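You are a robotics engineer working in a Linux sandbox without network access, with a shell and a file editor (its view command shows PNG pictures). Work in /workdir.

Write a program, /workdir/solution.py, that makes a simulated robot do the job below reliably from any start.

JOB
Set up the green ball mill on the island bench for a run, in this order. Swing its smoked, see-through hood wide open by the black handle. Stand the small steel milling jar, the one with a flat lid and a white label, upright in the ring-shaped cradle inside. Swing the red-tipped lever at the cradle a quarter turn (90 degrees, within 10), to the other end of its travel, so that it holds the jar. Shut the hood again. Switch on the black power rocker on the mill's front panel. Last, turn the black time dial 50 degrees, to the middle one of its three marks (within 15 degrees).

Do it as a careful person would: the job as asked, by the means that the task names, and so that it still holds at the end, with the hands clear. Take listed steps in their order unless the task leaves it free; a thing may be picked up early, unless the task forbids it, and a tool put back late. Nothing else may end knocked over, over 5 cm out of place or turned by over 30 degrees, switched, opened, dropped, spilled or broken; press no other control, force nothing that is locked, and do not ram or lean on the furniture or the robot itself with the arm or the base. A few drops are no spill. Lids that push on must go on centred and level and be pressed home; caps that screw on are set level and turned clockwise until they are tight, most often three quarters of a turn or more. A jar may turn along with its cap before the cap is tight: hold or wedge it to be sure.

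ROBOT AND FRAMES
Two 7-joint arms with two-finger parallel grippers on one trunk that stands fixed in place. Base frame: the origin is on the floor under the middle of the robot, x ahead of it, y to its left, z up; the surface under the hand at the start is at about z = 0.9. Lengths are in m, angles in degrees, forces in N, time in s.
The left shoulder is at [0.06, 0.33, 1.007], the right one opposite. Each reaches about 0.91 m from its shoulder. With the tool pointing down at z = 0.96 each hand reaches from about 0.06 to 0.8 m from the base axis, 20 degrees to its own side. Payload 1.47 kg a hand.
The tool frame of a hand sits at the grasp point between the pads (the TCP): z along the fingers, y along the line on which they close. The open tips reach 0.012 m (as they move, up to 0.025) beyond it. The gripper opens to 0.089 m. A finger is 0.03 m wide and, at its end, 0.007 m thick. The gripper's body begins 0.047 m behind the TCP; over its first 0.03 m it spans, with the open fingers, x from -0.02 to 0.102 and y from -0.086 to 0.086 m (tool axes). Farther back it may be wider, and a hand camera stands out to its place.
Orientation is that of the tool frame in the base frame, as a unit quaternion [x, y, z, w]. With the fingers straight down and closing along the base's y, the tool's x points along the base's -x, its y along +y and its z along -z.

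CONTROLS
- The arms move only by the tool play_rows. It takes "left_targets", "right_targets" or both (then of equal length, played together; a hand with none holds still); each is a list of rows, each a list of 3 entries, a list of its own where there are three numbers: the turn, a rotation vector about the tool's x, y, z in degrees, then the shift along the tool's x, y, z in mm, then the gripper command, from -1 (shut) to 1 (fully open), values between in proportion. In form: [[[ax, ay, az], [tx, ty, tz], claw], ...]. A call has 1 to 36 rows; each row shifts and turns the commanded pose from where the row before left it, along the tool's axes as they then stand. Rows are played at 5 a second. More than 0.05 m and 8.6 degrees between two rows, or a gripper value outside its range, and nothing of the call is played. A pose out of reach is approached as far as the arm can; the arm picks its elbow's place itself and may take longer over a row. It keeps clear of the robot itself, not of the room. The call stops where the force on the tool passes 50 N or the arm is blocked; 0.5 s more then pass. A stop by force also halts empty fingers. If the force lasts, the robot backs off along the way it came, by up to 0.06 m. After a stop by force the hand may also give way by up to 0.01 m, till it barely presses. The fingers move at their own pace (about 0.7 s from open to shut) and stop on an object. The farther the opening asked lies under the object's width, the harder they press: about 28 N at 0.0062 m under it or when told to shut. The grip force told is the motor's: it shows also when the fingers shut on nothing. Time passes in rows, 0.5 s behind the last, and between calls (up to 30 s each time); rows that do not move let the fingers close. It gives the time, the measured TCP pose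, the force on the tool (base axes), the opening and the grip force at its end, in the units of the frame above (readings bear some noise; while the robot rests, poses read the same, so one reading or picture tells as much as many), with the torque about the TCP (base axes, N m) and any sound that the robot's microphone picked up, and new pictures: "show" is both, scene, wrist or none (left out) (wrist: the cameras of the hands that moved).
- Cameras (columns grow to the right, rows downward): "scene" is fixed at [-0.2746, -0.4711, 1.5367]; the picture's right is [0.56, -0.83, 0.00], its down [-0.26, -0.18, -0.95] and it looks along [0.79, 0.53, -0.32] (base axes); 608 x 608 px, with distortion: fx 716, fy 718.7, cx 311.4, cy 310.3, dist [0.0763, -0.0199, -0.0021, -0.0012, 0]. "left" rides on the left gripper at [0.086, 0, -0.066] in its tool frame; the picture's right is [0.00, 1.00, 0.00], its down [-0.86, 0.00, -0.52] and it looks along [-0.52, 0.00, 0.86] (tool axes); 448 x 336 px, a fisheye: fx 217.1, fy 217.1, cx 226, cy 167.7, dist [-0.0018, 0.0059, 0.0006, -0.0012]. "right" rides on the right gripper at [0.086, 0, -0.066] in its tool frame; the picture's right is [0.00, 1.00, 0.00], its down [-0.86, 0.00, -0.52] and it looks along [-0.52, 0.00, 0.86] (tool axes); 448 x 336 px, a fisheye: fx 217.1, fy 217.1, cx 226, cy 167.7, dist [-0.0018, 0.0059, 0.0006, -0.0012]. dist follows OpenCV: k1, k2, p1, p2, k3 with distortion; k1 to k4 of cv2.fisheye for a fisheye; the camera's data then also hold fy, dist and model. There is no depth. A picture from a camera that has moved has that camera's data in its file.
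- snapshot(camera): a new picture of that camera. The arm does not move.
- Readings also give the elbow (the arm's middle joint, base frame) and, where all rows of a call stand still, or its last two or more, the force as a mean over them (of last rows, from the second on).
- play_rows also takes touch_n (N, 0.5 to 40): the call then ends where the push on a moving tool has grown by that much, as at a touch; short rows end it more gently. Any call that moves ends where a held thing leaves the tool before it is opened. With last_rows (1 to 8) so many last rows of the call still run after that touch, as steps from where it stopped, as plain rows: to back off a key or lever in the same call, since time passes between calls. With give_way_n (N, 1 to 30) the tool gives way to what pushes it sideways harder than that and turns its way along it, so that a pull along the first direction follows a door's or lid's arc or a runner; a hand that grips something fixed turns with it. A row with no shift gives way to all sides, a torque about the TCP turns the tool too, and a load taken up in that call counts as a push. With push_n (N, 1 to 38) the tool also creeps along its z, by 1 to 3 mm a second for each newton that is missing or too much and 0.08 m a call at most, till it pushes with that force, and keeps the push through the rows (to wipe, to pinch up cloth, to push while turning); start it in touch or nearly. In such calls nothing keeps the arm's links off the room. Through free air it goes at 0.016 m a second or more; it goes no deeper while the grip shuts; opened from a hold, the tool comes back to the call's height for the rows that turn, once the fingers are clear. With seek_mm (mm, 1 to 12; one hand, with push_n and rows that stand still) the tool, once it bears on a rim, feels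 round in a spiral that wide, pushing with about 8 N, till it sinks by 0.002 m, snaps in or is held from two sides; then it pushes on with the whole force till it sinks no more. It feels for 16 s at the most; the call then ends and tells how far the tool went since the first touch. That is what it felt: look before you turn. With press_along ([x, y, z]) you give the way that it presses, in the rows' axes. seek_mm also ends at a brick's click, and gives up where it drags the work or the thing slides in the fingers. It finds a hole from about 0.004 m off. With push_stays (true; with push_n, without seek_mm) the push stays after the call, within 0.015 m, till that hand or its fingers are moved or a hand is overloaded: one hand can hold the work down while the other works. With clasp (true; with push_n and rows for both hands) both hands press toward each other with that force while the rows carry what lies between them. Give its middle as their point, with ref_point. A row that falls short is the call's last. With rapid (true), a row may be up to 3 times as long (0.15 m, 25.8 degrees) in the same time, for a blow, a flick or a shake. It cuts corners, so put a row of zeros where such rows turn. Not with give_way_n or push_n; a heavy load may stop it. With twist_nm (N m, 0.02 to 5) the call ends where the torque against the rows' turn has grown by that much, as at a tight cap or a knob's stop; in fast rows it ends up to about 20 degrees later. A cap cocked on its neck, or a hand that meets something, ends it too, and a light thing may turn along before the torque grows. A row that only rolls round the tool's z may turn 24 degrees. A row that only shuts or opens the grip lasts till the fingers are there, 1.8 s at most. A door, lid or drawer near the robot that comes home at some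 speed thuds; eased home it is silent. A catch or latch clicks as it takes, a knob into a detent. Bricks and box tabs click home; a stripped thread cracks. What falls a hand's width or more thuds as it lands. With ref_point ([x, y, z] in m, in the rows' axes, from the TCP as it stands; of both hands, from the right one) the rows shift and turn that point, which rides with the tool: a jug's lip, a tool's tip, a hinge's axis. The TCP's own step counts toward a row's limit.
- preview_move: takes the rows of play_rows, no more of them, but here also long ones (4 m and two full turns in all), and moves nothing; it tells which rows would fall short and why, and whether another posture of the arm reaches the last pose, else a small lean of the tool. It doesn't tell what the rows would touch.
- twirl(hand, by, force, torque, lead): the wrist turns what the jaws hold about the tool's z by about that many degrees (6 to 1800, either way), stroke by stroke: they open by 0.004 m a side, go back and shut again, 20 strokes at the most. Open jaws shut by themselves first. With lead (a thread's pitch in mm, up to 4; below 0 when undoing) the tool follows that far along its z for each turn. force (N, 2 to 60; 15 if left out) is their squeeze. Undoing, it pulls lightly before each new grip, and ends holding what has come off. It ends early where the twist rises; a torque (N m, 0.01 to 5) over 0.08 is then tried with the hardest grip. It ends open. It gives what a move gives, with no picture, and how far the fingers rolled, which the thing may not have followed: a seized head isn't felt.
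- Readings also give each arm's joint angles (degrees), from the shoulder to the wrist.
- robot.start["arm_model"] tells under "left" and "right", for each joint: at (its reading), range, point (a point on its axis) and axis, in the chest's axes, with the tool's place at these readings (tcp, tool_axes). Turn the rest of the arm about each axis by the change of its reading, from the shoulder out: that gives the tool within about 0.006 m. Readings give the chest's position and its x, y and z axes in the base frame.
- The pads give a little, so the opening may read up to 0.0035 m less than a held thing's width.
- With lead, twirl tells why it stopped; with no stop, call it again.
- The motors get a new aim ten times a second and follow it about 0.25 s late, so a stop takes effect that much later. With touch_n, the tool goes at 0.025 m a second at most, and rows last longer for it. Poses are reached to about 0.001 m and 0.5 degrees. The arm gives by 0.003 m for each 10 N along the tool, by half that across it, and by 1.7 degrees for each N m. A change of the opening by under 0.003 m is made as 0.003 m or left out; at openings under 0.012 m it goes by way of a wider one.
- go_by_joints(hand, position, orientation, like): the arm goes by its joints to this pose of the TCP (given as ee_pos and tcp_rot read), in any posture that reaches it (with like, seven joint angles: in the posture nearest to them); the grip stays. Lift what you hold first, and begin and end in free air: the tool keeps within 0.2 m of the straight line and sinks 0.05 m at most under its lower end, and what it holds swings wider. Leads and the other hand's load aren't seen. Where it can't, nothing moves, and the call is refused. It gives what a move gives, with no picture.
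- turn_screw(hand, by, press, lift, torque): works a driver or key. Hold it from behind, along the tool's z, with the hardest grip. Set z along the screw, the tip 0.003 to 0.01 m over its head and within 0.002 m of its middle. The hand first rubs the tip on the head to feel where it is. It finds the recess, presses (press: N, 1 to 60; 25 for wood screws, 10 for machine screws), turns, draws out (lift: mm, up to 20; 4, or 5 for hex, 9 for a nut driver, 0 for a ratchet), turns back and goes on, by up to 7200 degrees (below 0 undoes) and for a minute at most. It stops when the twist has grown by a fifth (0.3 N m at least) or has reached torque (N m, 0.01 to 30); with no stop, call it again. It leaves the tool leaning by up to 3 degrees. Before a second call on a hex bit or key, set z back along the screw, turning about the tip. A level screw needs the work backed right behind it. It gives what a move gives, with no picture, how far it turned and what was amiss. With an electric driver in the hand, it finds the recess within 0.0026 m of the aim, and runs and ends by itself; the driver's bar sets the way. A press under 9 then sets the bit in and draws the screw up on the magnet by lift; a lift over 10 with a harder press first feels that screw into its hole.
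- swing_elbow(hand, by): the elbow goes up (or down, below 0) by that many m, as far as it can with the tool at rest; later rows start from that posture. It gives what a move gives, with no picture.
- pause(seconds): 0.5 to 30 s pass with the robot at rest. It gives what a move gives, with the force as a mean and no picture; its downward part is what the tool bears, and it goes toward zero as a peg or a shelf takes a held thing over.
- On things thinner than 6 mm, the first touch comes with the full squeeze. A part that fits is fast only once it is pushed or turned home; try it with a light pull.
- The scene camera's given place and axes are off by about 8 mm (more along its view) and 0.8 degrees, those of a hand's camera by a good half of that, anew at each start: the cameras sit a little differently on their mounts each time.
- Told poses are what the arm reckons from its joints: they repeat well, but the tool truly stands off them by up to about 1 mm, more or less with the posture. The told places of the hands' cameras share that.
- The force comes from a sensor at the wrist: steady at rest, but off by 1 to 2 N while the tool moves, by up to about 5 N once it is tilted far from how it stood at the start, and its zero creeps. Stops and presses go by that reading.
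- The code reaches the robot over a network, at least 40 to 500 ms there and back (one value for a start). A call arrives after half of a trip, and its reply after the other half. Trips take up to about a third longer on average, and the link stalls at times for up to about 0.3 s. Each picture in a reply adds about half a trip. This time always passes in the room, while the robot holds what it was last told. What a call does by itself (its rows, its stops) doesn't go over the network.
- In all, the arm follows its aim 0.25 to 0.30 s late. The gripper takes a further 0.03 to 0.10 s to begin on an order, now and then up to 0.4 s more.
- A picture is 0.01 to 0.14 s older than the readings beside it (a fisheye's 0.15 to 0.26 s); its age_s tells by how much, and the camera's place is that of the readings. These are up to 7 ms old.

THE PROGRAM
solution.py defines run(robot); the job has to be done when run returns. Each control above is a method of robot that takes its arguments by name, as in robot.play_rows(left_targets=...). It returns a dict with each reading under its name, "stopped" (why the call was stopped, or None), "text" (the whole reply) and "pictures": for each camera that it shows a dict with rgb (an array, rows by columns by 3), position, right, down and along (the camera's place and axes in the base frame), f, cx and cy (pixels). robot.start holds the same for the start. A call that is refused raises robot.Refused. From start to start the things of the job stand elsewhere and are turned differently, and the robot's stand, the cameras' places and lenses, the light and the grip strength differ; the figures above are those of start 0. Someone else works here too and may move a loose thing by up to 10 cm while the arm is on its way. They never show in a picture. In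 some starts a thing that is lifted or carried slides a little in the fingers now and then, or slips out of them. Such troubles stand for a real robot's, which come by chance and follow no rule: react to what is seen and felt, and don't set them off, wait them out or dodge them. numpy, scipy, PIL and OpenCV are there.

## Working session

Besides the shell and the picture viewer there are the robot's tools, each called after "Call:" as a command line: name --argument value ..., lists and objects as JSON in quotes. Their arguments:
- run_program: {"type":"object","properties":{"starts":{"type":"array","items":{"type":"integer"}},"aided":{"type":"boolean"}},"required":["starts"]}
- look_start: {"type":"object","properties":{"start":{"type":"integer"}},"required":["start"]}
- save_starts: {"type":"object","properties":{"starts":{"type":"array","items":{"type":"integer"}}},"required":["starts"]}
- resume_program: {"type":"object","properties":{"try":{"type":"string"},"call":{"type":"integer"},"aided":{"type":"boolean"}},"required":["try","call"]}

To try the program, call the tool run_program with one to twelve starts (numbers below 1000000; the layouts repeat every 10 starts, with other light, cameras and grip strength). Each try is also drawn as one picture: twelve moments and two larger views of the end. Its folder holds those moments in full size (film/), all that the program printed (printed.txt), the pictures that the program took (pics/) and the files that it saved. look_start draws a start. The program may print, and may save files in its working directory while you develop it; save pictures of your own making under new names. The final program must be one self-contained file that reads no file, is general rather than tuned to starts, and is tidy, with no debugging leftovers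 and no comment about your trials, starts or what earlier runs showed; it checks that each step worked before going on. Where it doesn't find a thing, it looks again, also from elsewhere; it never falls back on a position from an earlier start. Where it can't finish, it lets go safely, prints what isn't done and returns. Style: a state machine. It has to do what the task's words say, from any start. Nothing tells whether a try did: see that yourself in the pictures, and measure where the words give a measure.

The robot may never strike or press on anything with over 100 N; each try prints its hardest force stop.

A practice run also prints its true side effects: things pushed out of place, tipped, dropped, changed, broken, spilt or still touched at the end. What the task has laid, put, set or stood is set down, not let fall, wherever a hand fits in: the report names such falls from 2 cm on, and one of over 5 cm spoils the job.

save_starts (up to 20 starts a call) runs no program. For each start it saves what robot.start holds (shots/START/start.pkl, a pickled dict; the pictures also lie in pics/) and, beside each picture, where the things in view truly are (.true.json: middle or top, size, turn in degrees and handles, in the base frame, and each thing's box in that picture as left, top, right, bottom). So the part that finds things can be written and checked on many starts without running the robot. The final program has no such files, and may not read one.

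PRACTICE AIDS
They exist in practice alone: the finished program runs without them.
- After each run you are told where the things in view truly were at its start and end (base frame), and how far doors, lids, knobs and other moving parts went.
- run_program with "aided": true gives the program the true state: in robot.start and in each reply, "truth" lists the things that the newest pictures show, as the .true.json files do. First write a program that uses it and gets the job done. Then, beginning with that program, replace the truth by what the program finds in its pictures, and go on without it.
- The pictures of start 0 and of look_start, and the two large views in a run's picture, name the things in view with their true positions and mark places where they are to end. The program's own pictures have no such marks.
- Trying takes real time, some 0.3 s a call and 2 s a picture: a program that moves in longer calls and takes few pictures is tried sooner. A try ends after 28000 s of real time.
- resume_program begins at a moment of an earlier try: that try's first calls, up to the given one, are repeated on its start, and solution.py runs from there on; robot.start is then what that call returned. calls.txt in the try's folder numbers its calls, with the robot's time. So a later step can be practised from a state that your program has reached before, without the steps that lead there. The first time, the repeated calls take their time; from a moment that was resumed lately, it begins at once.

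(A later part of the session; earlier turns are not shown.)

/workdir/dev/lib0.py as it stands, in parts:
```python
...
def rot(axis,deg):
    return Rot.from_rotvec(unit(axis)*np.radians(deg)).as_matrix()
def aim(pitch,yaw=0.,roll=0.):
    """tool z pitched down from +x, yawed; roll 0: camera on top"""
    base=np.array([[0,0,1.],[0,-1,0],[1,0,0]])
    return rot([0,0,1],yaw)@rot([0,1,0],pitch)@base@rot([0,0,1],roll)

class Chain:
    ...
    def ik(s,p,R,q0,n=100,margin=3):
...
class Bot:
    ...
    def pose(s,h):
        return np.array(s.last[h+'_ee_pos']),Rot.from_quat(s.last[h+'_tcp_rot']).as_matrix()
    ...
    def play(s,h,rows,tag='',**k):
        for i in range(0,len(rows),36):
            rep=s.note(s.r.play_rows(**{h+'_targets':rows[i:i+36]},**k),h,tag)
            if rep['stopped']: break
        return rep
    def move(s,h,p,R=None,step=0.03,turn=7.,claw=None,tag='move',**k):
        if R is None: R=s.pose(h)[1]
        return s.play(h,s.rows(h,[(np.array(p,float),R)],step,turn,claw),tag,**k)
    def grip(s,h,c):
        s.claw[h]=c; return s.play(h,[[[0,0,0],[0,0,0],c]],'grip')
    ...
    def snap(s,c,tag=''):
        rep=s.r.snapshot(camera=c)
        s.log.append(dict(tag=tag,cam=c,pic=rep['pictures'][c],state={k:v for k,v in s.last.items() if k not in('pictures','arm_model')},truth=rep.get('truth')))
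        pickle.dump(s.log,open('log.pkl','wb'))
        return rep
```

View /workdir/v/b.png

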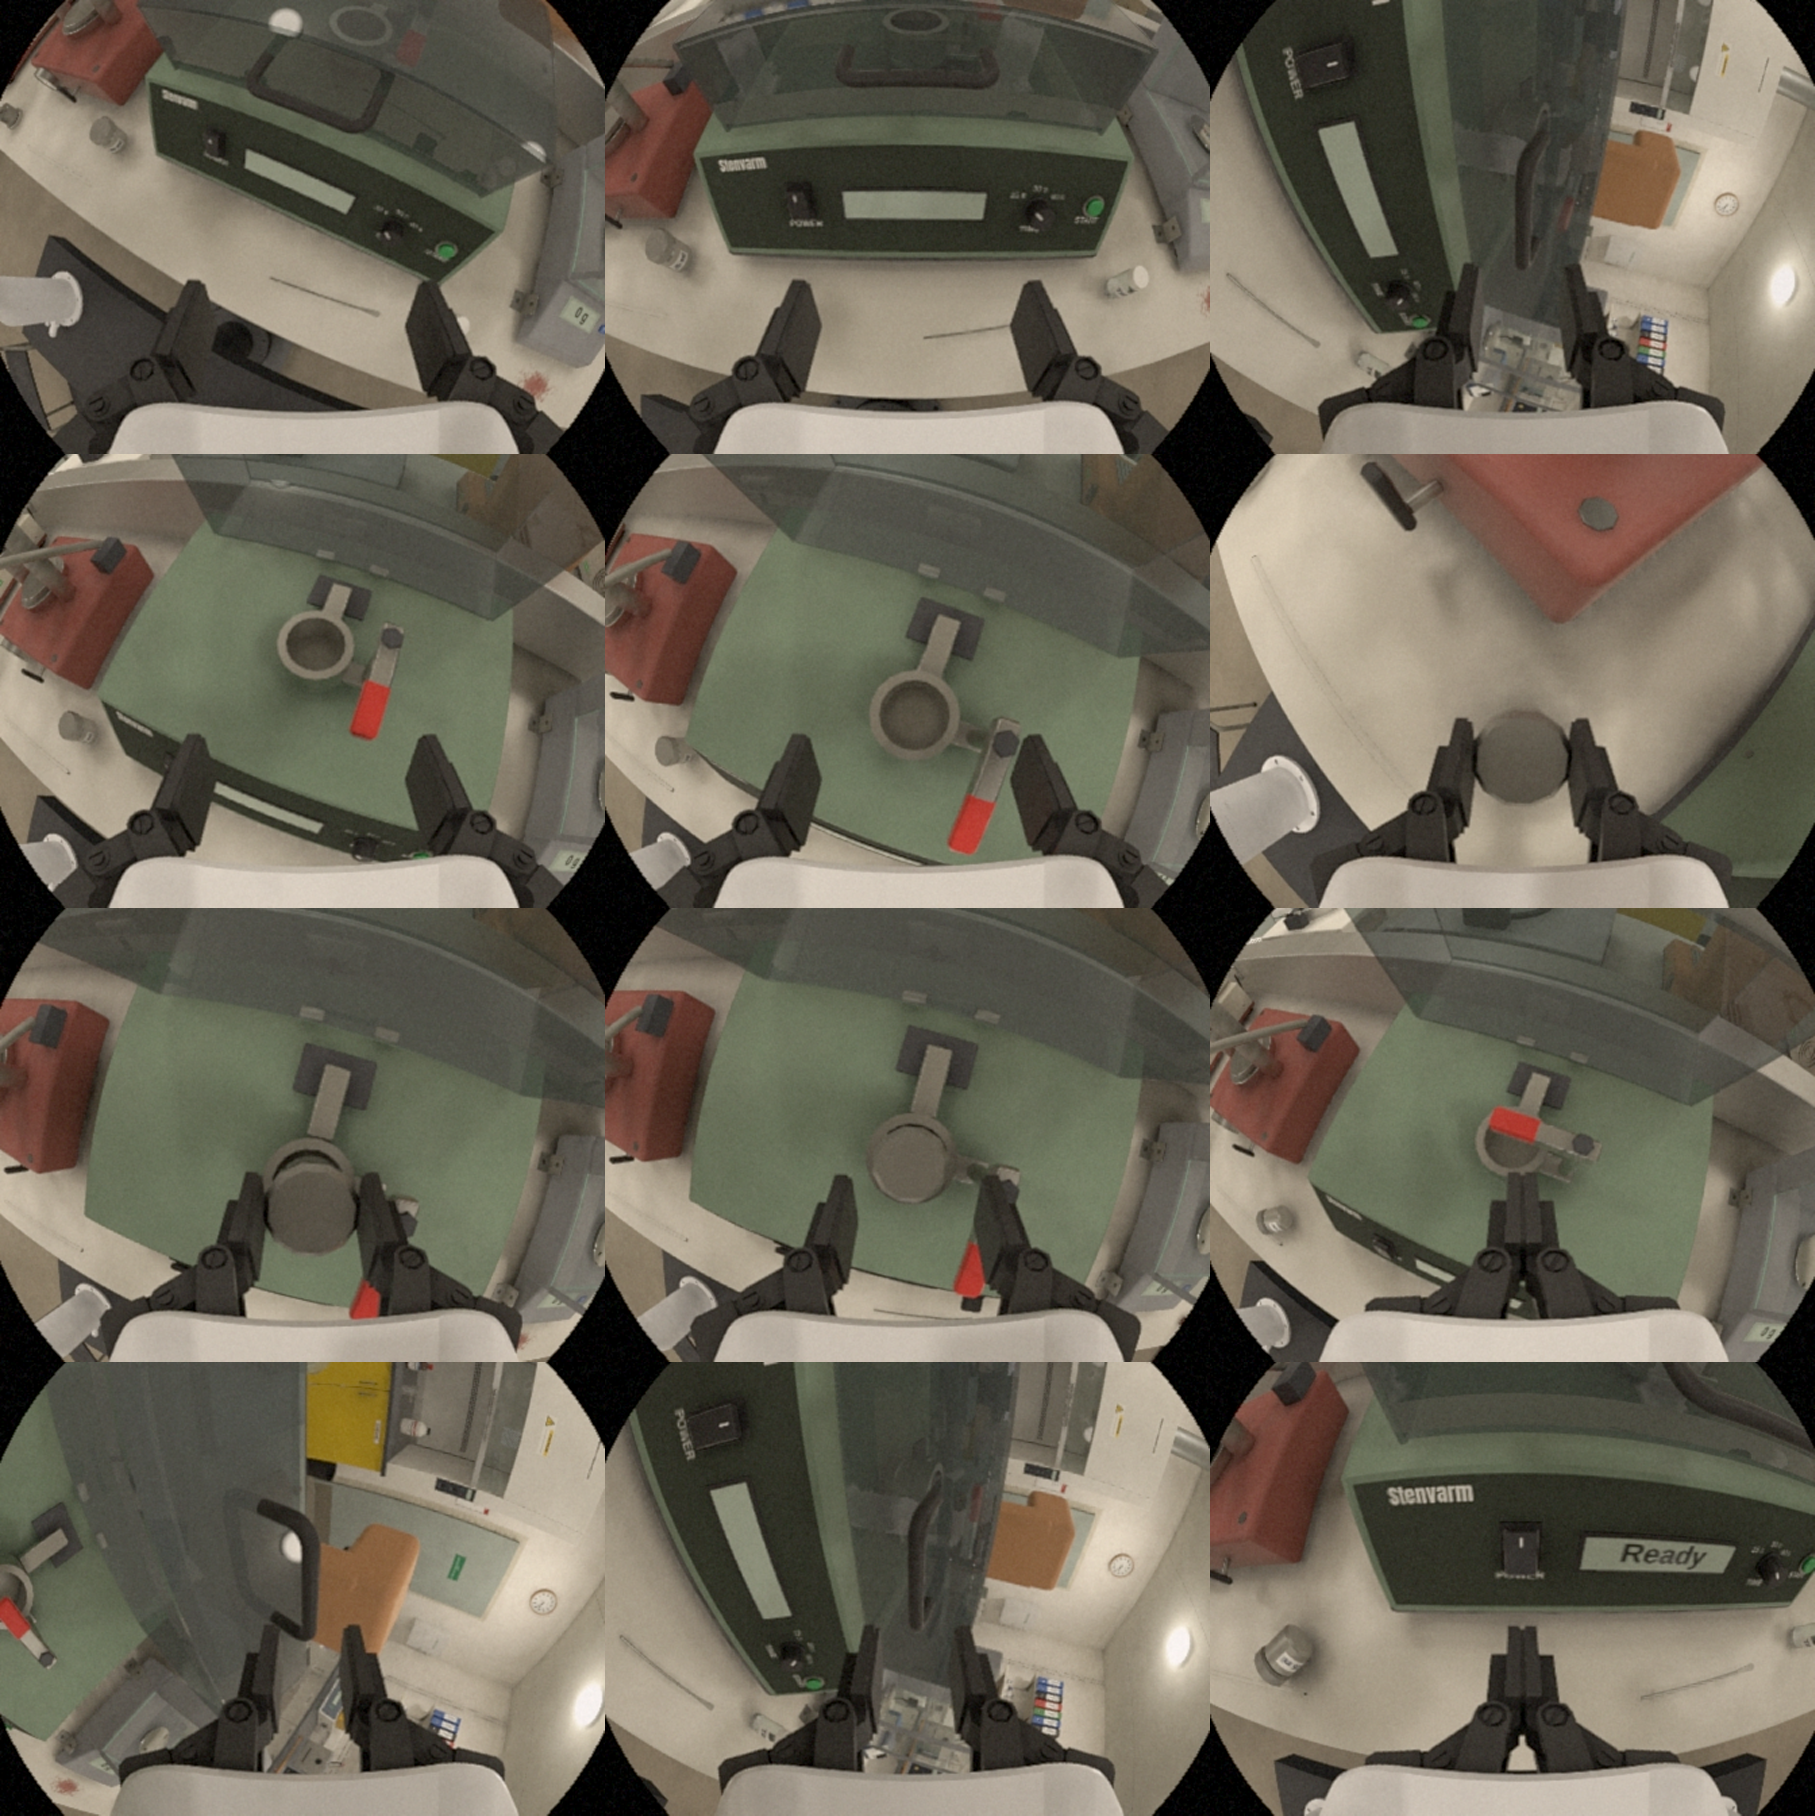

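```bash
cd /workdir && cat > dev/t6.py <<'E'
import sys; sys.path.insert(0,'dev'); sys.path.insert(0,'.')
from lib0 import *
d=pickle.load(open('shots/0/start.pkl','rb'))
ch=Chain(d['arm_model']['right'],np.array(d['chest position']))
a=np.radians(31.1); V=np.array([np.sin(a),0,np.cos(a)]); W=np.array([-np.cos(a),0,np.sin(a)])
def pan(u,v,w): return np.array([-0.263,-u,-0.062])+v*V+w*W
for P in ([.672,-.09,1.04],[.672,-.04,1.04],[.672,-.14,1.04],[.722,-.14,1.04],[.722,-.09,1.04],[.772,-.14,1.04]):
    P=np.array(P); print(P)
    for tilt,r0 in ((0,0),(15,0),(20,-25),(20,0),(25,-25),(25,-50),(25,-75),(25,-115),(30,-25)):
        out=[];q=np.array([10,-45,20,150,0,30,10.])
        for r,back in ((r0,0.04),(r0,0),(r0+25,0),(r0+50,0),(r0+50,0.04)):
            R=rot(-W,r)@aim(31.1+tilt); p=P+pan(0.11,0,0.010+back)-0.024*R[:,2]
            q,ok=ch.ik(p,R,q,n=300); out.append(f"{'' if ok else 'X'}{q[3]:.0f}/{q[4]:.0f}/{q[5]:.0f}/{q[6]:.0f}")
        print('  ',tilt,r0,out)
E
python3 dev/t6.py
```

```text
[ 0.672 -0.09   1.04 ]
   0 0 ['X178/36/30/18', 'X178/53/12/7', '177/62/15/26', '176/69/19/46', 'X178/60/41/53']
   15 0 ['171/6/37/27', '171/5/25/26', '174/16/20/38', 'X178/30/13/50', 'X178/37/32/48']
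   20 -25 ['164/-4/44/14', '164/-6/34/15', '166/5/30/24', '171/16/25/34', '171/16/37/36']
   20 0 ['167/6/41/25', '166/5/30/24', '171/16/25/34', '176/29/16/44', '177/27/32/49']
   25 -25 ['159/-4/49/14', '159/-7/39/15', '162/5/36/22', '167/18/30/29', '168/17/41/32']
   25 -50 ['159/-15/50/5', '158/-18/41/7', '159/-7/39/15', '162/5/36/22', '163/6/45/23']
   25 -75 ['161/-25/50/-5', '160/-30/41/-1', '158/-18/41/7', '159/-7/39/15', '159/-4/49/14']
   25 -115 ['169/-41/46/-22', '167/-49/35/-14', '162/-36/40/-6', '159/-24/41/2', '160/-20/50/-1']
   30 -25 ['155/-5/53/14', '154/-7/45/15', '158/6/41/20', '164/19/35/25', '164/18/45/28']
[ 0.672 -0.04   1.04 ]
   0 0 ['176/7/22/45', '175/6/8/45', '175/16/8/64', '174/26/9/82', '175/26/24/83']
   15 0 ['165/7/35/35', '165/6/24/34', '169/17/18/47', '174/29/10/61', '175/29/24/64']
   20 -25 ['158/-3/44/21', '158/-6/35/22', '161/6/30/32', '167/18/23/42', '167/18/34/44']
   20 0 ['162/7/39/32', '161/6/30/31', '167/18/23/42', '173/31/12/53', '174/30/26/57']
   25 -25 ['153/-4/49/20', '153/-6/41/21', '157/6/35/29', '164/20/27/37', '164/19/37/39']
   25 -50 ['152/-14/52/11', '151/-18/44/13', '153/-6/41/21', '157/6/35/29', '158/8/44/30']
   25 -75 ['153/-25/53/1', '152/-29/45/4', '151/-18/44/13', '153/-6/41/21', '153/-3/49/20']
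   25 -115 ['160/-41/49/-17', '158/-48/41/-11', '154/-35/44/-2', '151/-24/45/7', '152/-20/52/4']
   30 -25 ['149/-4/54/20', '148/-7/47/21', '153/7/40/27', '160/21/32/32', '161/21/41/35']
[ 0.672 -0.14   1.04 ]
   0 0 ['X178/66/53/-8', 'X178/88/44/-22', 'X178/89/46/3', 'X178/89/47/28', 'X178/66/53/42']
   15 0 ['175/3/39/18', '175/3/26/17', '177/13/22/29', 'X178/49/23/25', 'X178/57/50/23']
   20 -25 ['169/-7/44/6', '169/-8/33/7', '170/2/31/16', '173/13/27/25', '174/12/41/27']
   20 0 ['170/3/43/16', '170/3/31/16', '173/14/27/25', 'X178/26/22/34', 'X178/31/40/34']
   25 -25 ['164/-7/49/7', '164/-8/38/8', '166/3/36/15', '169/14/32/22', '170/13/44/24']
   25 -50 ['165/-17/49/-2', '165/-20/39/0', '164/-9/38/8', '166/3/36/15', '166/3/47/15']
   25 -75 ['168/-27/48/-11', '167/-31/37/-7', '165/-20/39/1', '164/-9/38/8', '164/-7/49/7']
   25 -115 ['178/-43/44/-29', '176/-52/29/-19', '170/-38/35/-12', '166/-26/38/-4', '167/-22/49/-8']
   30 -25 ['160/-7/53/7', '159/-9/44/8', '161/3/42/13', '165/16/37/18', '166/15/48/21']
[ 0.722 -0.14   1.04 ]
   0 0 ['X178/19/7/12', 'X178/24/-12/7', '177/35/-12/24', '176/46/-13/40', 'X178/59/12/37']
   15 0 ['170/2/26/16', '168/1/15/16', '170/13/10/26', '173/25/3/36', '176/25/17/39']
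   20 -25 ['164/-9/33/6', '162/-12/24/8', '164/1/22/15', '167/13/17/22', '168/13/28/24']
   20 0 ['165/2/32/15', '164/1/22/15', '166/14/17/22', '170/28/9/29', '173/26/22/33']
   25 -25 ['159/-9/39/6', '158/-12/31/8', '159/1/28/13', '162/16/24/18', '164/15/33/21']
   25 -50 ['160/-21/39/-1', '158/-26/31/3', '158/-12/31/8', '159/1/28/13', '161/2/37/13']
   25 -75 ['164/-33/37/-9', '161/-40/28/-3', '158/-26/31/3', '158/-12/31/8', '159/-9/39/6']
   25 -115 ['172/-56/27/-21', '167/-67/16/-8', '163/-48/25/-6', '160/-33/30/-1', '162/-28/38/-6']
   30 -25 ['155/-10/45/7', '153/-12/38/9', '154/2/35/12', '158/18/30/15', '160/17/39/17']
[ 0.722 -0.09   1.04 ]
   0 0 ['178/3/6/34', '175/1/-8/35', '175/12/-8/52', '174/24/-8/69', '177/25/7/69']
   15 0 ['166/3/25/25', '164/2/15/25', '167/13/10/35', '171/26/1/46', '174/26/14/49']
   20 -25 ['160/-8/35/13', '158/-11/26/15', '160/2/22/23', '164/15/16/31', '166/15/26/33']
   20 0 ['162/4/31/23', '160/2/22/23', '164/15/16/31', '169/30/6/38', '172/29/18/42']
   25 -25 ['155/-8/41/13', '153/-11/33/15', '156/3/29/21', '161/17/22/26', '163/17/31/28']
   25 -50 ['154/-20/42/5', '153/-25/35/9', '153/-11/33/15', '156/3/29/21', '158/4/37/21']
   25 -75 ['157/-32/42/-3', '154/-38/35/2', '153/-25/35/9', '153/-11/33/15', '155/-8/41/13']
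   25 -115 ['165/-52/35/-16', '161/-61/27/-7', '157/-45/32/-2', '154/-31/35/4', '156/-26/42/-0']
   30 -25 ['150/-8/47/13', '148/-12/40/15', '152/4/35/19', '157/20/28/22', '159/19/37/24']
[ 0.772 -0.14   1.04 ]
   0 0 ['175/-0/-9/21', '171/0/-20/21', '170/11/-20/37', '170/22/-21/53', '174/24/-9/54']
   15 0 ['163/0/17/15', '160/-2/8/16', '162/12/4/24', '165/27/-4/31', '168/27/6/34']
   20 -25 ['158/-12/26/6', '155/-16/18/9', '156/-1/16/15', '159/15/11/19', '162/14/20/21']
   20 0 ['159/1/24/14', '156/-1/16/14', '159/15/11/19', '162/33/3/22', '165/30/12/27']
   25 -25 ['153/-13/33/7', '150/-17/26/10', '152/0/24/13', '154/18/19/14', '157/17/26/17']
   25 -50 ['154/-27/33/1', '151/-33/27/6', '150/-16/26/10', '152/1/24/12', '154/2/31/12']
   25 -75 ['157/-41/30/-5', '153/-48/24/3', '151/-32/26/6', '150/-16/26/9', '153/-11/33/6']
   25 -115 ['164/-69/16/-9', '157/-82/9/7', '155/-56/19/-0', '152/-39/24/2', '156/-33/31/-4']
   30 -25 ['148/-13/40/7', '145/-17/34/10', '147/1/31/11', '150/21/27/10', '153/20/33/13']
```

```bash
cd /workdir && cat > dev/e5.py <<'E'
def run(robot):
    b=Bot(robot)
    for h in ('left','right'):
        p,R=b.pose(h); b.move(h,[p[0],p[1],max(p[2],1.31)]); b.move(h,[0.27,0.42 if h=='left' else -0.3,1.33])
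        j7=b.last[h+'_joint angles'][6]; s=-np.sign(j7)
        b.play(h,[[[0,0,s*20.],[0,0,0],1.]]*9,'roll')
    h='right'
    b.move(h,[0.32,-0.12,1.21],aim(45,0,0))
    for p,R in (([0.42,0.27,0.97],aim(60,60,0)),([0.42,0.47,0.97],aim(60,60,0)),([0.3,-0.25,0.98],aim(10,10,0)),([0.78,-0.04,1.3],aim(40,0,-90)@rot([0,1,0],-12))):
        rows=b.rows(h,[(np.array(p),R)],10,1000)
        t=time.time(); rep=robot.preview_move(right_targets=rows); print(time.time()-t,rep)
    P=np.array([t for t in robot.start['truth'] if t['name']=='mill hood'][0]['pivot'])
    a=np.radians(31.1); V=np.array([np.sin(a),0,np.cos(a)]); W=np.array([-np.cos(a),0,np.sin(a)])
    pan=lambda u,v,w: P+np.array([-0.263,-u,-0.062])+v*V+w*W
    b.move(h,[0.30,-0.48,1.30],aim(60,-10,0)); print(b.last['right_elbow'])
    h='left'
    b.move(h,[0.28,0.10,1.28],aim(60,-15,0)); print(b.last['left_elbow'])
    b.move(h,pan(0.06,0.03,0.10),aim(40,-10,0),claw=0.1); b.snap(h); print(b.last['left_elbow'])
    b.move(h,pan(0.11,0,0.075),aim(31.1,0,-25)); b.snap(h); print(b.last['left_elbow'],pan(0.11,0,0.075))
    b.move(h,pan(0.11,0,0.031),aim(31.1,0,-25),step=0.01); b.grip(h,-1); print(b.last['left_elbow'],pan(0.11,0,0.031))
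    rep=b.move(h,pan(0.11,0,0.031),aim(31.1,0,25),turn=4); print(rep['text'][-200:]); b.snap('scene')
    b.grip(h,0.1); b.move(h,pan(0.11,0,0.075),aim(31.1,0,25)); b.snap(h)
E
cat dev/lib0.py dev/e5.py > solution.py
```

```text
(no output)
```

Call:
run_program --starts '[2,3,7]' --aided true

```text
start 2: the program ran to its end; ended at 27 s after 25 calls; force stops 0; side effects: pellet handle is still touched; picture: runs/006_start2/film.png
truly, at the start (base frame, m): mill hood middle [0.562, -0.09, 1.103], turned to -0.0 degrees (shut 0.0, open 80.0); milling jar middle [0.333, 0.063, 0.929], turned 78.0 degrees; ball mill power switch middle [0.406, 0.01, 0.987], turned to -7.0 degrees (shut -7.0, open 7.0); ball mill time dial middle [0.4, -0.2, 0.984], turned to -0.0 degrees (shut 0.0, open 100.0); pellet press pump handle middle [0.469, 0.27, 1.182], turned to -0.0 degrees (shut 0.0, open 30.0); ball mill start button middle [0.408, -0.262, 0.986], slid to -0.0 (shut 0.0, open 0.003); pellet press release valve middle [0.406, 0.35, 0.957], turned to 90.0 degrees (shut 0.0, open 90.0); powder vial middle [0.31, -0.402, 0.93], turned -90.0 degrees; pellet press ram middle [0.55, 0.41, 1.016], slid to -0.0 (shut 0.0, open 0.012); stirring rod middle [0.29, 0.35, 0.903], turned -88.0 degrees; micro spatula middle [0.31, -0.174, 0.901], turned -84.0 degrees; balance pan middle [0.546, -0.57, 0.993], turned -90.0 degrees; pellet die middle [0.32, 0.6, 0.935], turned -90.0 degrees; lab balance tare button middle [0.426, -0.63, 0.961], slid to -0.0 (shut 0.0, open 0.002); lab balance side door middle [0.545, -0.671, 1.092], slid to 0.0 (shut 0.0, open 0.108)
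truly, at the end (base frame, m): mill hood middle [0.562, -0.09, 1.103], turned to -0.0 degrees (shut 0.0, open 80.0); milling jar middle [0.333, 0.063, 0.929], turned 78.0 degrees; ball mill power switch middle [0.406, 0.01, 0.987], turned to -7.0 degrees (shut -7.0, open 7.0); ball mill time dial middle [0.4, -0.2, 0.984], turned to -0.0 degrees (shut 0.0, open 100.0); pellet press pump handle middle [0.467, 0.27, 1.18], turned to 0.9 degrees (shut 0.0, open 30.0); pellet press release valve middle [0.406, 0.35, 0.957], turned to 90.0 degrees (shut 0.0, open 90.0); stirring rod middle [0.29, 0.35, 0.903], turned -88.0 degrees; lab balance side door middle [0.545, -0.671, 1.092], slid to 0.0 (shut 0.0, open 0.108); powder vial middle [0.31, -0.402, 0.93], turned -90.0 degrees; pellet press ram middle [0.55, 0.41, 1.016], slid to -0.0 (shut 0.0, open 0.012); lab balance tare button middle [0.426, -0.63, 0.961], slid to -0.0 (shut 0.0, open 0.002); ball mill start button middle [0.408, -0.262, 0.986], slid to -0.0 (shut 0.0, open 0.003); balance pan middle [0.546, -0.57, 0.993], turned -90.0 degrees
truly, parts that move: mill hood turns from 0 (shut) to 80 (open) degrees: -0 at the start, -0 to -0 on the way, -0 at the end; ball mill power switch turns from -7 (shut) to 7 (open) degrees: -7 at the start, -7 to -7 on the way, -7 at the end; ball mill time dial turns from 0 (shut) to 100 (open) degrees: -0 at the start, -0 to -0 on the way, -0 at the end; pellet press pump handle turns from 0 (shut) to 30 (open) degrees: -0 at the start, -0 to 0.9 on the way, 0.9 at the end; ball mill start button slides from 0 (shut) to 3 (open) mm: -0 at the start, -0 to -0 on the way, -0 at the end; pellet press release valve turns from 0 (shut) to 90 (open) degrees: 90 at the start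, 90 to 90 on the way, 90 at the end; pellet press ram slides from 0 (shut) to 12 (open) mm: -0 at the start, -0 to -0 on the way, -0 at the end; lab balance tare button slides from 0 (shut) to 2 (open) mm: -0 at the start, -0 to -0 on the way, -0 at the end
.0, 1.0], 'now': -0.0, 'shut_open': [0.0, 0.012]}, {'name': 'stirring rod', 'centre': [0.29, 0.35, 0.903], 'size': [0.25, 0.007, 0.007], 'yaw': -88.0, 'tilt': 0, 'foot_top_z': [0.9, 0.907]}, {'name': 'pellet die', 'centre': [0.32, 0.6, 0.935], 'size': [0.054, 0.054, 0.07], 'yaw': -90.0, 'tilt': 0, 'foot_top_z': [0.9, 0.97]}], 'pictures': {}}
move right t 15.7 p [ 0.3001 -0.4803  1.2981] z [ 0.495 -0.08  -0.865] F [0.2, 0.9, -0.4] T [-0.15, 0.01, -0.07] w 0.0888 g 0.1 q [3.3, -49.4, -16.7, 107.0, -11.5, 90.5, -4.5]   
[-0.129, -0.356, 1.2361]
move left t 16.6 p [0.271  0.4186 1.3294] z [-0.004  0.006 -1.   ] F [-0.1, 0.0, 0.1] T [0.0, 0.0, 0.01] w 0.0888 g 0.0 q [104.0, -47.5, -22.0, 63.3, -43.3, 156.5, -175.8]   
[0.1237, 0.5031, 1.2409]
move left t 19.1 p [0.299  0.2005 1.2234] z [ 0.338  0.25  -0.908] F [-0.2, -0.2, 0.0] T [0.03, 0.01, 0.02] w 0.0489 g 0.0 q [158.6, -63.0, -25.6, 100.2, -56.9, 156.8, -175.3]   
[0.2911, 0.3961, 1.182]
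move left t 20.3 p [0.2989 0.1978 1.2226] z [ 0.341  0.245 -0.907] F [-0.1, 0.0, 0.0] T [0.01, 0.02, 0.01] w 0.0489 g 0.1 q [158.8, -63.1, -25.8, 100.3, -57.1, 156.5, -175.5]   
[0.2922, 0.3961, 1.1821] [ 0.3448 -0.2     1.0167]
move left t 21.4 p [0.2989 0.1978 1.2227] z [ 0.341  0.245 -0.907] F [-0.1, 0.1, -0.1] T [0.0, 0.01, 0.01] w 0.0489 g 0.0 q [158.8, -63.1, -25.8, 100.3, -57.1, 156.5, -175.5]   
move left t 22.4 p [0.2988 0.1978 1.2227] z [ 0.341  0.245 -0.907] F [-0.1, 0.1, 0.1] T [-0.01, 0.02, 0.0] w 0.0489 g 0.0 q [158.8, -63.1, -25.8, 100.3, -57.1, 156.5, -175.5]   
grip left t 23.7 p [0.2988 0.1977 1.2224] z [ 0.341  0.248 -0.907] F [-0.3, 0.1, -0.1] T [0.01, -0.02, 0.0] w 0.0 g 21.0 q [158.8, -63.1, -25.8, 100.4, -57.1, 156.5, -175.6]   
[0.2922, 0.3961, 1.1821] [ 0.3825 -0.2     0.994 ]
move left t 24.6 p [0.2988 0.1976 1.2224] z [ 0.341  0.248 -0.907] F [-0.3, 0.1, 0.0] T [0.0, -0.01, -0.01] w 0.0 g 20.6 q [158.8, -63.0, -25.8, 100.4, -57.1, 156.5, -175.6]   
 leant on something, up to 49 N
chest position: [-0.0004, 0.0017, 1.0069]
chest axes: [[1.0, 0.0, 0.0003], [0.0, 1.0, -0.0019], [-0.0003, 0.0019, 1.0]]
hardest press of base, trunk or arm so far: 50 N
grip left t 26.1 p [0.2986 0.1972 1.2224] z [ 0.342  0.244 -0.907] F [-0.1, -0.2, 0.0] T [0.04, 0.01, 0.02] w 0.0491 g 0.1 q [158.7, -63.1, -25.8, 100.5, -57.2, 156.3, -175.6]   
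move left t 27.1 p [0.2985 0.1972 1.2224] z [ 0.342  0.244 -0.907] F [-0.1, -0.1, 0.0] T [0.04, 0.01, 0.01] w 0.0491 g 0.1 q [158.7, -63.1, -25.8, 100.5, -57.2, 156.3, -175.6]

start 3: the program ran to its end; ended at 29 s after 24 calls; force stops 0; side effects: pellet handle is still touched; picture: runs/006_start3/film.png
truly, at the start (base frame, m): mill hood middle [0.562, -0.04, 1.103], turned to -0.0 degrees (shut 0.0, open 80.0); milling jar middle [0.328, 0.162, 0.929], turned -78.0 degrees; ball mill power switch middle [0.406, 0.06, 0.987], turned to -7.0 degrees (shut -7.0, open 7.0); ball mill time dial middle [0.4, -0.15, 0.984], turned to -0.0 degrees (shut 0.0, open 100.0); pellet press pump handle middle [0.469, 0.32, 1.182], turned to -0.0 degrees (shut 0.0, open 30.0); pellet press ram middle [0.55, 0.46, 1.016], slid to -0.0 (shut 0.0, open 0.012); ball mill start button middle [0.408, -0.212, 0.986], slid to -0.0 (shut 0.0, open 0.003); pellet press release valve middle [0.406, 0.4, 0.957], turned to 90.0 degrees (shut 0.0, open 90.0); powder vial middle [0.31, -0.448, 0.93], turned -90.0 degrees; stirring rod middle [0.29, 0.4, 0.903], turned -88.0 degrees; balance pan middle [0.546, -0.52, 0.993], turned -90.0 degrees; lab balance tare button middle [0.426, -0.58, 0.961], slid to -0.0 (shut 0.0, open 0.002); lab balance side door middle [0.545, -0.621, 1.092], slid to 0.0 (shut 0.0, open 0.108); micro spatula middle [0.31, -0.124, 0.901], turned -84.0 degrees
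truly, at the end (base frame, m): mill hood middle [0.562, -0.04, 1.103], turned to -0.0 degrees (shut 0.0, open 80.0); milling jar middle [0.328, 0.162, 0.929], turned -78.0 degrees; ball mill power switch middle [0.406, 0.06, 0.987], turned to -7.0 degrees (shut -7.0, open 7.0); ball mill time dial middle [0.4, -0.15, 0.984], turned to -0.0 degrees (shut 0.0, open 100.0); pellet press pump handle middle [0.468, 0.32, 1.182], turned to 0.2 degrees (shut 0.0, open 30.0); pellet press release valve middle [0.406, 0.4, 0.957], turned to 90.0 degrees (shut 0.0, open 90.0); lab balance side door middle [0.545, -0.621, 1.092], slid to 0.0 (shut 0.0, open 0.108); stirring rod middle [0.29, 0.4, 0.903], turned -88.0 degrees; powder vial middle [0.31, -0.448, 0.93], turned -90.0 degrees; lab balance tare button middle [0.426, -0.58, 0.961], slid to -0.0 (shut 0.0, open 0.002); balance pan middle [0.546, -0.52, 0.993], turned -90.0 degrees; ball mill start button middle [0.408, -0.212, 0.986], slid to -0.0 (shut 0.0, open 0.003)
truly, parts that move: mill hood turns from 0 (shut) to 80 (open) degrees: -0 at the start, -0 to -0 on the way, -0 at the end; ball mill power switch turns from -7 (shut) to 7 (open) degrees: -7 at the start, -7 to -7 on the way, -7 at the end; ball mill time dial turns from 0 (shut) to 100 (open) degrees: -0 at the start, -0 to -0 on the way, -0 at the end; pellet press pump handle turns from 0 (shut) to 30 (open) degrees: -0 at the start, -0 to 0.6 on the way, 0.2 at the end; pellet press ram slides from 0 (shut) to 12 (open) mm: -0 at the start, -0 to -0 on the way, -0 at the end; ball mill start button slides from 0 (shut) to 3 (open) mm: -0 at the start, -0 to -0 on the way, -0 at the end; pellet press release valve turns from 0 (shut) to 90 (open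) degrees: 90 at the start, 90 to 90 on the way, 90 at the end; lab balance tare button slides from 0 (shut) to 2 (open) mm: -0 at the start, -0 to -0 on the way, -0 at the end
wder vial', 'centre': [0.31, -0.448, 0.93], 'size': [0.027, 0.026, 0.06], 'yaw': -90.0, 'tilt': 0, 'foot_top_z': [0.9, 0.96]}], 'pictures': {}}
move right t 16.8 p [ 0.3002 -0.4802  1.2986] z [ 0.495 -0.084 -0.865] F [2.0, 0.1, 2.1] T [0.01, 0.43, -0.05] w 0.0888 g 0.0 q [3.6, -49.4, -16.7, 106.8, -11.9, 90.6, -4.4]   
[-0.128, -0.3571, 1.2359]
move left t 17.7 p [0.2703 0.4154 1.3289] z [-0.     0.004 -1.   ] F [-0.2, 0.2, 0.2] T [-0.03, -0.03, -0.01] w 0.0888 g 0.0 q [104.7, -48.0, -21.5, 64.0, -43.0, 156.4, -175.5]   
[0.126, 0.504, 1.2389]
move left t 20.3 p [0.2956 0.238  1.2331] z [ 0.303  0.236 -0.923] F [0.1, 0.0, -0.1] T [0.02, 0.02, 0.0] w 0.0488 g 0.0 q [150.7, -62.9, -22.0, 99.7, -53.2, 156.5, -175.1] STOP stopped in row 10 (left hand): the arm was blocked (forearm on something outside); the commanded pose is now the measured one 
[0.278, 0.4301, 1.1838]
move left t 21.7 p [0.2967 0.2377 1.2328] z [ 0.32   0.227 -0.92 ] F [0.1, 0.1, 0.0] T [-0.01, 0.01, -0.01] w 0.0488 g 0.1 q [150.8, -63.4, -21.4, 100.6, -54.2, 156.4, -175.2] STOP stopped in row 2 (left hand): the arm was blocked (forearm on something outside); the commanded pose is now the measured one 
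[0.279, 0.43, 1.1821] [ 0.3448 -0.15    1.0167]
move left t 24.0 p [0.2918 0.2445 1.2351] z [ 0.338  0.216 -0.916] F [0.0, 0.0, 0.0] T [0.0, 0.0, -0.01] w 0.0488 g 0.1 q [149.8, -63.7, -19.5, 101.6, -53.5, 156.7, -174.8] STOP stopped in row 3 (left hand): the arm was blocked (forearm on something outside); the commanded pose is now the measured one 
grip left t 25.4 p [0.2916 0.2446 1.2349] z [ 0.338  0.219 -0.915] F [0.0, 0.0, 0.0] T [0.0, 0.0, -0.01] w 0.0 g 23.0 q [149.8, -63.7, -19.6, 101.7, -53.4, 156.7, -174.7]   
[0.277, 0.4359, 1.1811] [ 0.3825 -0.15    0.994 ]
move left t 26.3 p [0.2933 0.2418 1.2326] z [ 0.343  0.221 -0.913] F [-0.3, -0.1, 0.0] T [0.01, -0.04, -0.01] w 0.0 g 22.5 q [150.3, -63.9, -20.0, 102.1, -54.1, 156.7, -175.7]   
p to 19 N
chest position: [-0.0002, 0.0006, 1.007]
chest axes: [[1.0, 0.0001, 0.0002], [-0.0001, 1.0, -0.0007], [-0.0002, 0.0007, 1.0]]
hardest press of base, trunk or arm so far: 54 N
stops so far: 3
grip left t 28.0 p [0.2931 0.2414 1.2328] z [ 0.344  0.222 -0.912] F [-0.1, 0.0, 0.2] T [0.0, 0.0, -0.01] w 0.0492 g 0.0 q [150.3, -63.8, -20.1, 102.0, -54.0, 156.6, -175.6]   
move left t 29.0 p [0.2931 0.2413 1.2328] z [ 0.344  0.222 -0.912] F [-0.2, 0.1, 0.2] T [-0.02, -0.01, -0.02] w 0.0492 g 0.1 q [150.3, -63.8, -20.1, 102.0, -54.0, 156.6, -175.6]

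start 7: the program ran to its end; ended at 39 s after 26 calls; force stops 0; side effects: none; picture: runs/006_start7/film.png
truly, at the start (base frame, m): mill hood middle [0.662, -0.14, 1.103], turned to -0.0 degrees (shut 0.0, open 80.0); milling jar middle [0.457, 0.0, 0.929], turned -18.0 degrees; ball mill power switch middle [0.506, -0.04, 0.987], turned to -7.0 degrees (shut -7.0, open 7.0); ball mill time dial middle [0.5, -0.25, 0.984], turned to -0.0 degrees (shut 0.0, open 100.0); pellet press pump handle middle [0.569, 0.22, 1.182], turned to -0.0 degrees (shut 0.0, open 30.0); pellet press release valve middle [0.506, 0.3, 0.957], turned to 90.0 degrees (shut 0.0, open 90.0); ball mill start button middle [0.508, -0.312, 0.986], slid to -0.0 (shut 0.0, open 0.003); pellet press ram middle [0.65, 0.36, 1.016], slid to -0.0 (shut 0.0, open 0.012); stirring rod middle [0.39, 0.3, 0.903], turned -88.0 degrees; micro spatula middle [0.41, -0.224, 0.901], turned -84.0 degrees; pellet die middle [0.42, 0.55, 0.935], turned -90.0 degrees; powder vial middle [0.41, -0.566, 0.93], turned -90.0 degrees; polished weld mount middle [0.41, 0.64, 0.909], turned -90.0 degrees
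truly, at the end (base frame, m): mill hood middle [0.662, -0.14, 1.103], turned to -0.0 degrees (shut 0.0, open 80.0); milling jar middle [0.457, 0.0, 0.929], turned -18.0 degrees; ball mill power switch middle [0.506, -0.04, 0.987], turned to -7.0 degrees (shut -7.0, open 7.0); ball mill time dial middle [0.5, -0.25, 0.984], turned to -0.0 degrees (shut 0.0, open 100.0); stirring rod middle [0.39, 0.3, 0.903], turned -88.0 degrees; powder vial middle [0.41, -0.566, 0.93], turned -90.0 degrees; ball mill start button middle [0.508, -0.312, 0.986], slid to -0.0 (shut 0.0, open 0.003); pellet press release valve middle [0.506, 0.3, 0.957], turned to 90.0 degrees (shut 0.0, open 90.0); pellet die middle [0.42, 0.55, 0.935], turned -90.0 degrees
truly, parts that move: mill hood turns from 0 (shut) to 80 (open) degrees: -0 at the start, -0 to -0 on the way, -0 at the end; ball mill power switch turns from -7 (shut) to 7 (open) degrees: -7 at the start, -7 to -7 on the way, -7 at the end; ball mill time dial turns from 0 (shut) to 100 (open) degrees: -0 at the start, -0 to -0 on the way, -0 at the end; pellet press pump handle turns from 0 (shut) to 30 (open) degrees: -0 at the start, -0 to -0 on the way, -0 at the end; pellet press release valve turns from 0 (shut) to 90 (open) degrees: 90 at the start, 90 to 90 on the way, 90 at the end; ball mill start button slides from 0 (shut) to 3 (open) mm: -0 at the start, -0 to -0 on the way, -0 at the end; pellet press ram slides from 0 (shut) to 12 (open) mm: -0 at the start, -0 to -0 on the way, -0 at the end
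1.035], 'now': -0.0, 'shut_open': [0.0, 30.0]}], 'pictures': {}}
move right t 18.7 p [ 0.3004 -0.4801  1.2986] z [ 0.49  -0.08  -0.868] F [-0.1, 0.7, -0.1] T [-0.1, -0.03, -0.06] w 0.0887 g 0.1 q [3.4, -49.1, -16.8, 106.6, -11.6, 90.8, -4.4]   
[-0.1271, -0.356, 1.2369]
move left t 19.8 p [0.2707 0.42   1.3298] z [ 0.004  0.004 -1.   ] F [0.0, 0.0, 0.2] T [0.0, 0.01, 0.0] w 0.0887 g 0.0 q [-145.8, -46.9, 23.2, 64.4, 41.8, 153.9, 175.3]   
[0.2211, 0.2451, 1.2431]
move left t 20.8 p [0.271  0.4191 1.3289] z [ 0.004 -0.004 -1.   ] F [-0.1, 0.0, 0.1] T [0.0, 0.0, 0.0] w 0.0488 g 0.0 q [-145.7, -46.9, 23.4, 64.5, 41.8, 154.2, 175.3]   
[0.2211, 0.2451, 1.2431]
move left t 22.4 p [0.271  0.4192 1.329 ] z [ 0.004 -0.004 -1.   ] F [-0.2, 0.0, 0.1] T [0.0, -0.01, 0.01] w 0.0488 g 0.1 q [-145.7, -46.8, 23.4, 64.5, 41.8, 154.2, 175.3]   
[0.2211, 0.2451, 1.2431] [ 0.4448 -0.25    1.0167]
move left t 24.0 p [0.271  0.4192 1.329 ] z [ 0.004 -0.004 -1.   ] F [-0.1, 0.0, 0.1] T [-0.01, 0.0, 0.0] w 0.0488 g 0.0 q [-145.7, -46.8, 23.4, 64.5, 41.8, 154.2, 175.3]   
move left t 31.5 p [0.1043 0.2807 1.0922] z [ 0.379 -0.278 -0.883] F [0.2, 0.6, 0.1] T [-0.07, 0.05, -0.04] w 0.0488 g 0.1 q [-150.7, -79.4, 0.0, 140.7, -6.1, 146.3, 155.7]   
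move left t 32.6 p [0.1043 0.2807 1.0923] z [ 0.379 -0.276 -0.883] F [0.3, 0.5, 0.0] T [-0.06, 0.05, -0.03] w 0.0488 g 0.1 q [-151.0, -79.3, -0.1, 140.7, -6.1, 146.3, 155.9]   
grip left t 34.1 p [0.1044 0.2807 1.0923] z [ 0.379 -0.276 -0.883] F [0.3, 0.5, 0.1] T [-0.05, 0.05, -0.03] w 0.0 g 23.2 q [-151.0, -79.3, -0.1, 140.7, -6.1, 146.3, 155.9]   
[0.3029, 0.195, 1.1128] [ 0.4825 -0.25    0.994 ]
move left t 35.3 p [0.1043 0.2805 1.0923] z [ 0.38  -0.275 -0.883] F [0.2, 0.5, -0.1] T [-0.07, 0.02, -0.03] w 0.0 g 22.7 q [-150.3, -79.3, -0.3, 140.6, -5.9, 146.4, 156.8] STOP stopped in row 1 (left hand): the arm was blocked (arm near the robot's body); the commanded pose is now the measured one 
es: [[1.0, 0.0, 0.0], [0.0, 1.0, 0.0001], [0.0, -0.0001, 1.0]]
stops so far: 1
stopped in row 1 (left hand): the arm was blocked (arm near the robot's body); the commanded pose is now the measured one
grip left t 37.3 p [0.1044 0.2808 1.0923] z [ 0.379 -0.276 -0.883] F [0.4, 0.4, 0.0] T [-0.05, 0.06, -0.04] w 0.0488 g 0.0 q [-150.4, -79.3, -0.3, 140.6, -5.9, 146.4, 156.8]   
move left t 38.4 p [0.1044 0.2808 1.0923] z [ 0.379 -0.276 -0.883] F [0.4, 0.4, -0.1] T [-0.06, 0.05, -0.04] w 0.0488 g 0.0 q [-150.4, -79.3, -0.3, 140.6, -5.9, 146.4, 156.8]
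```

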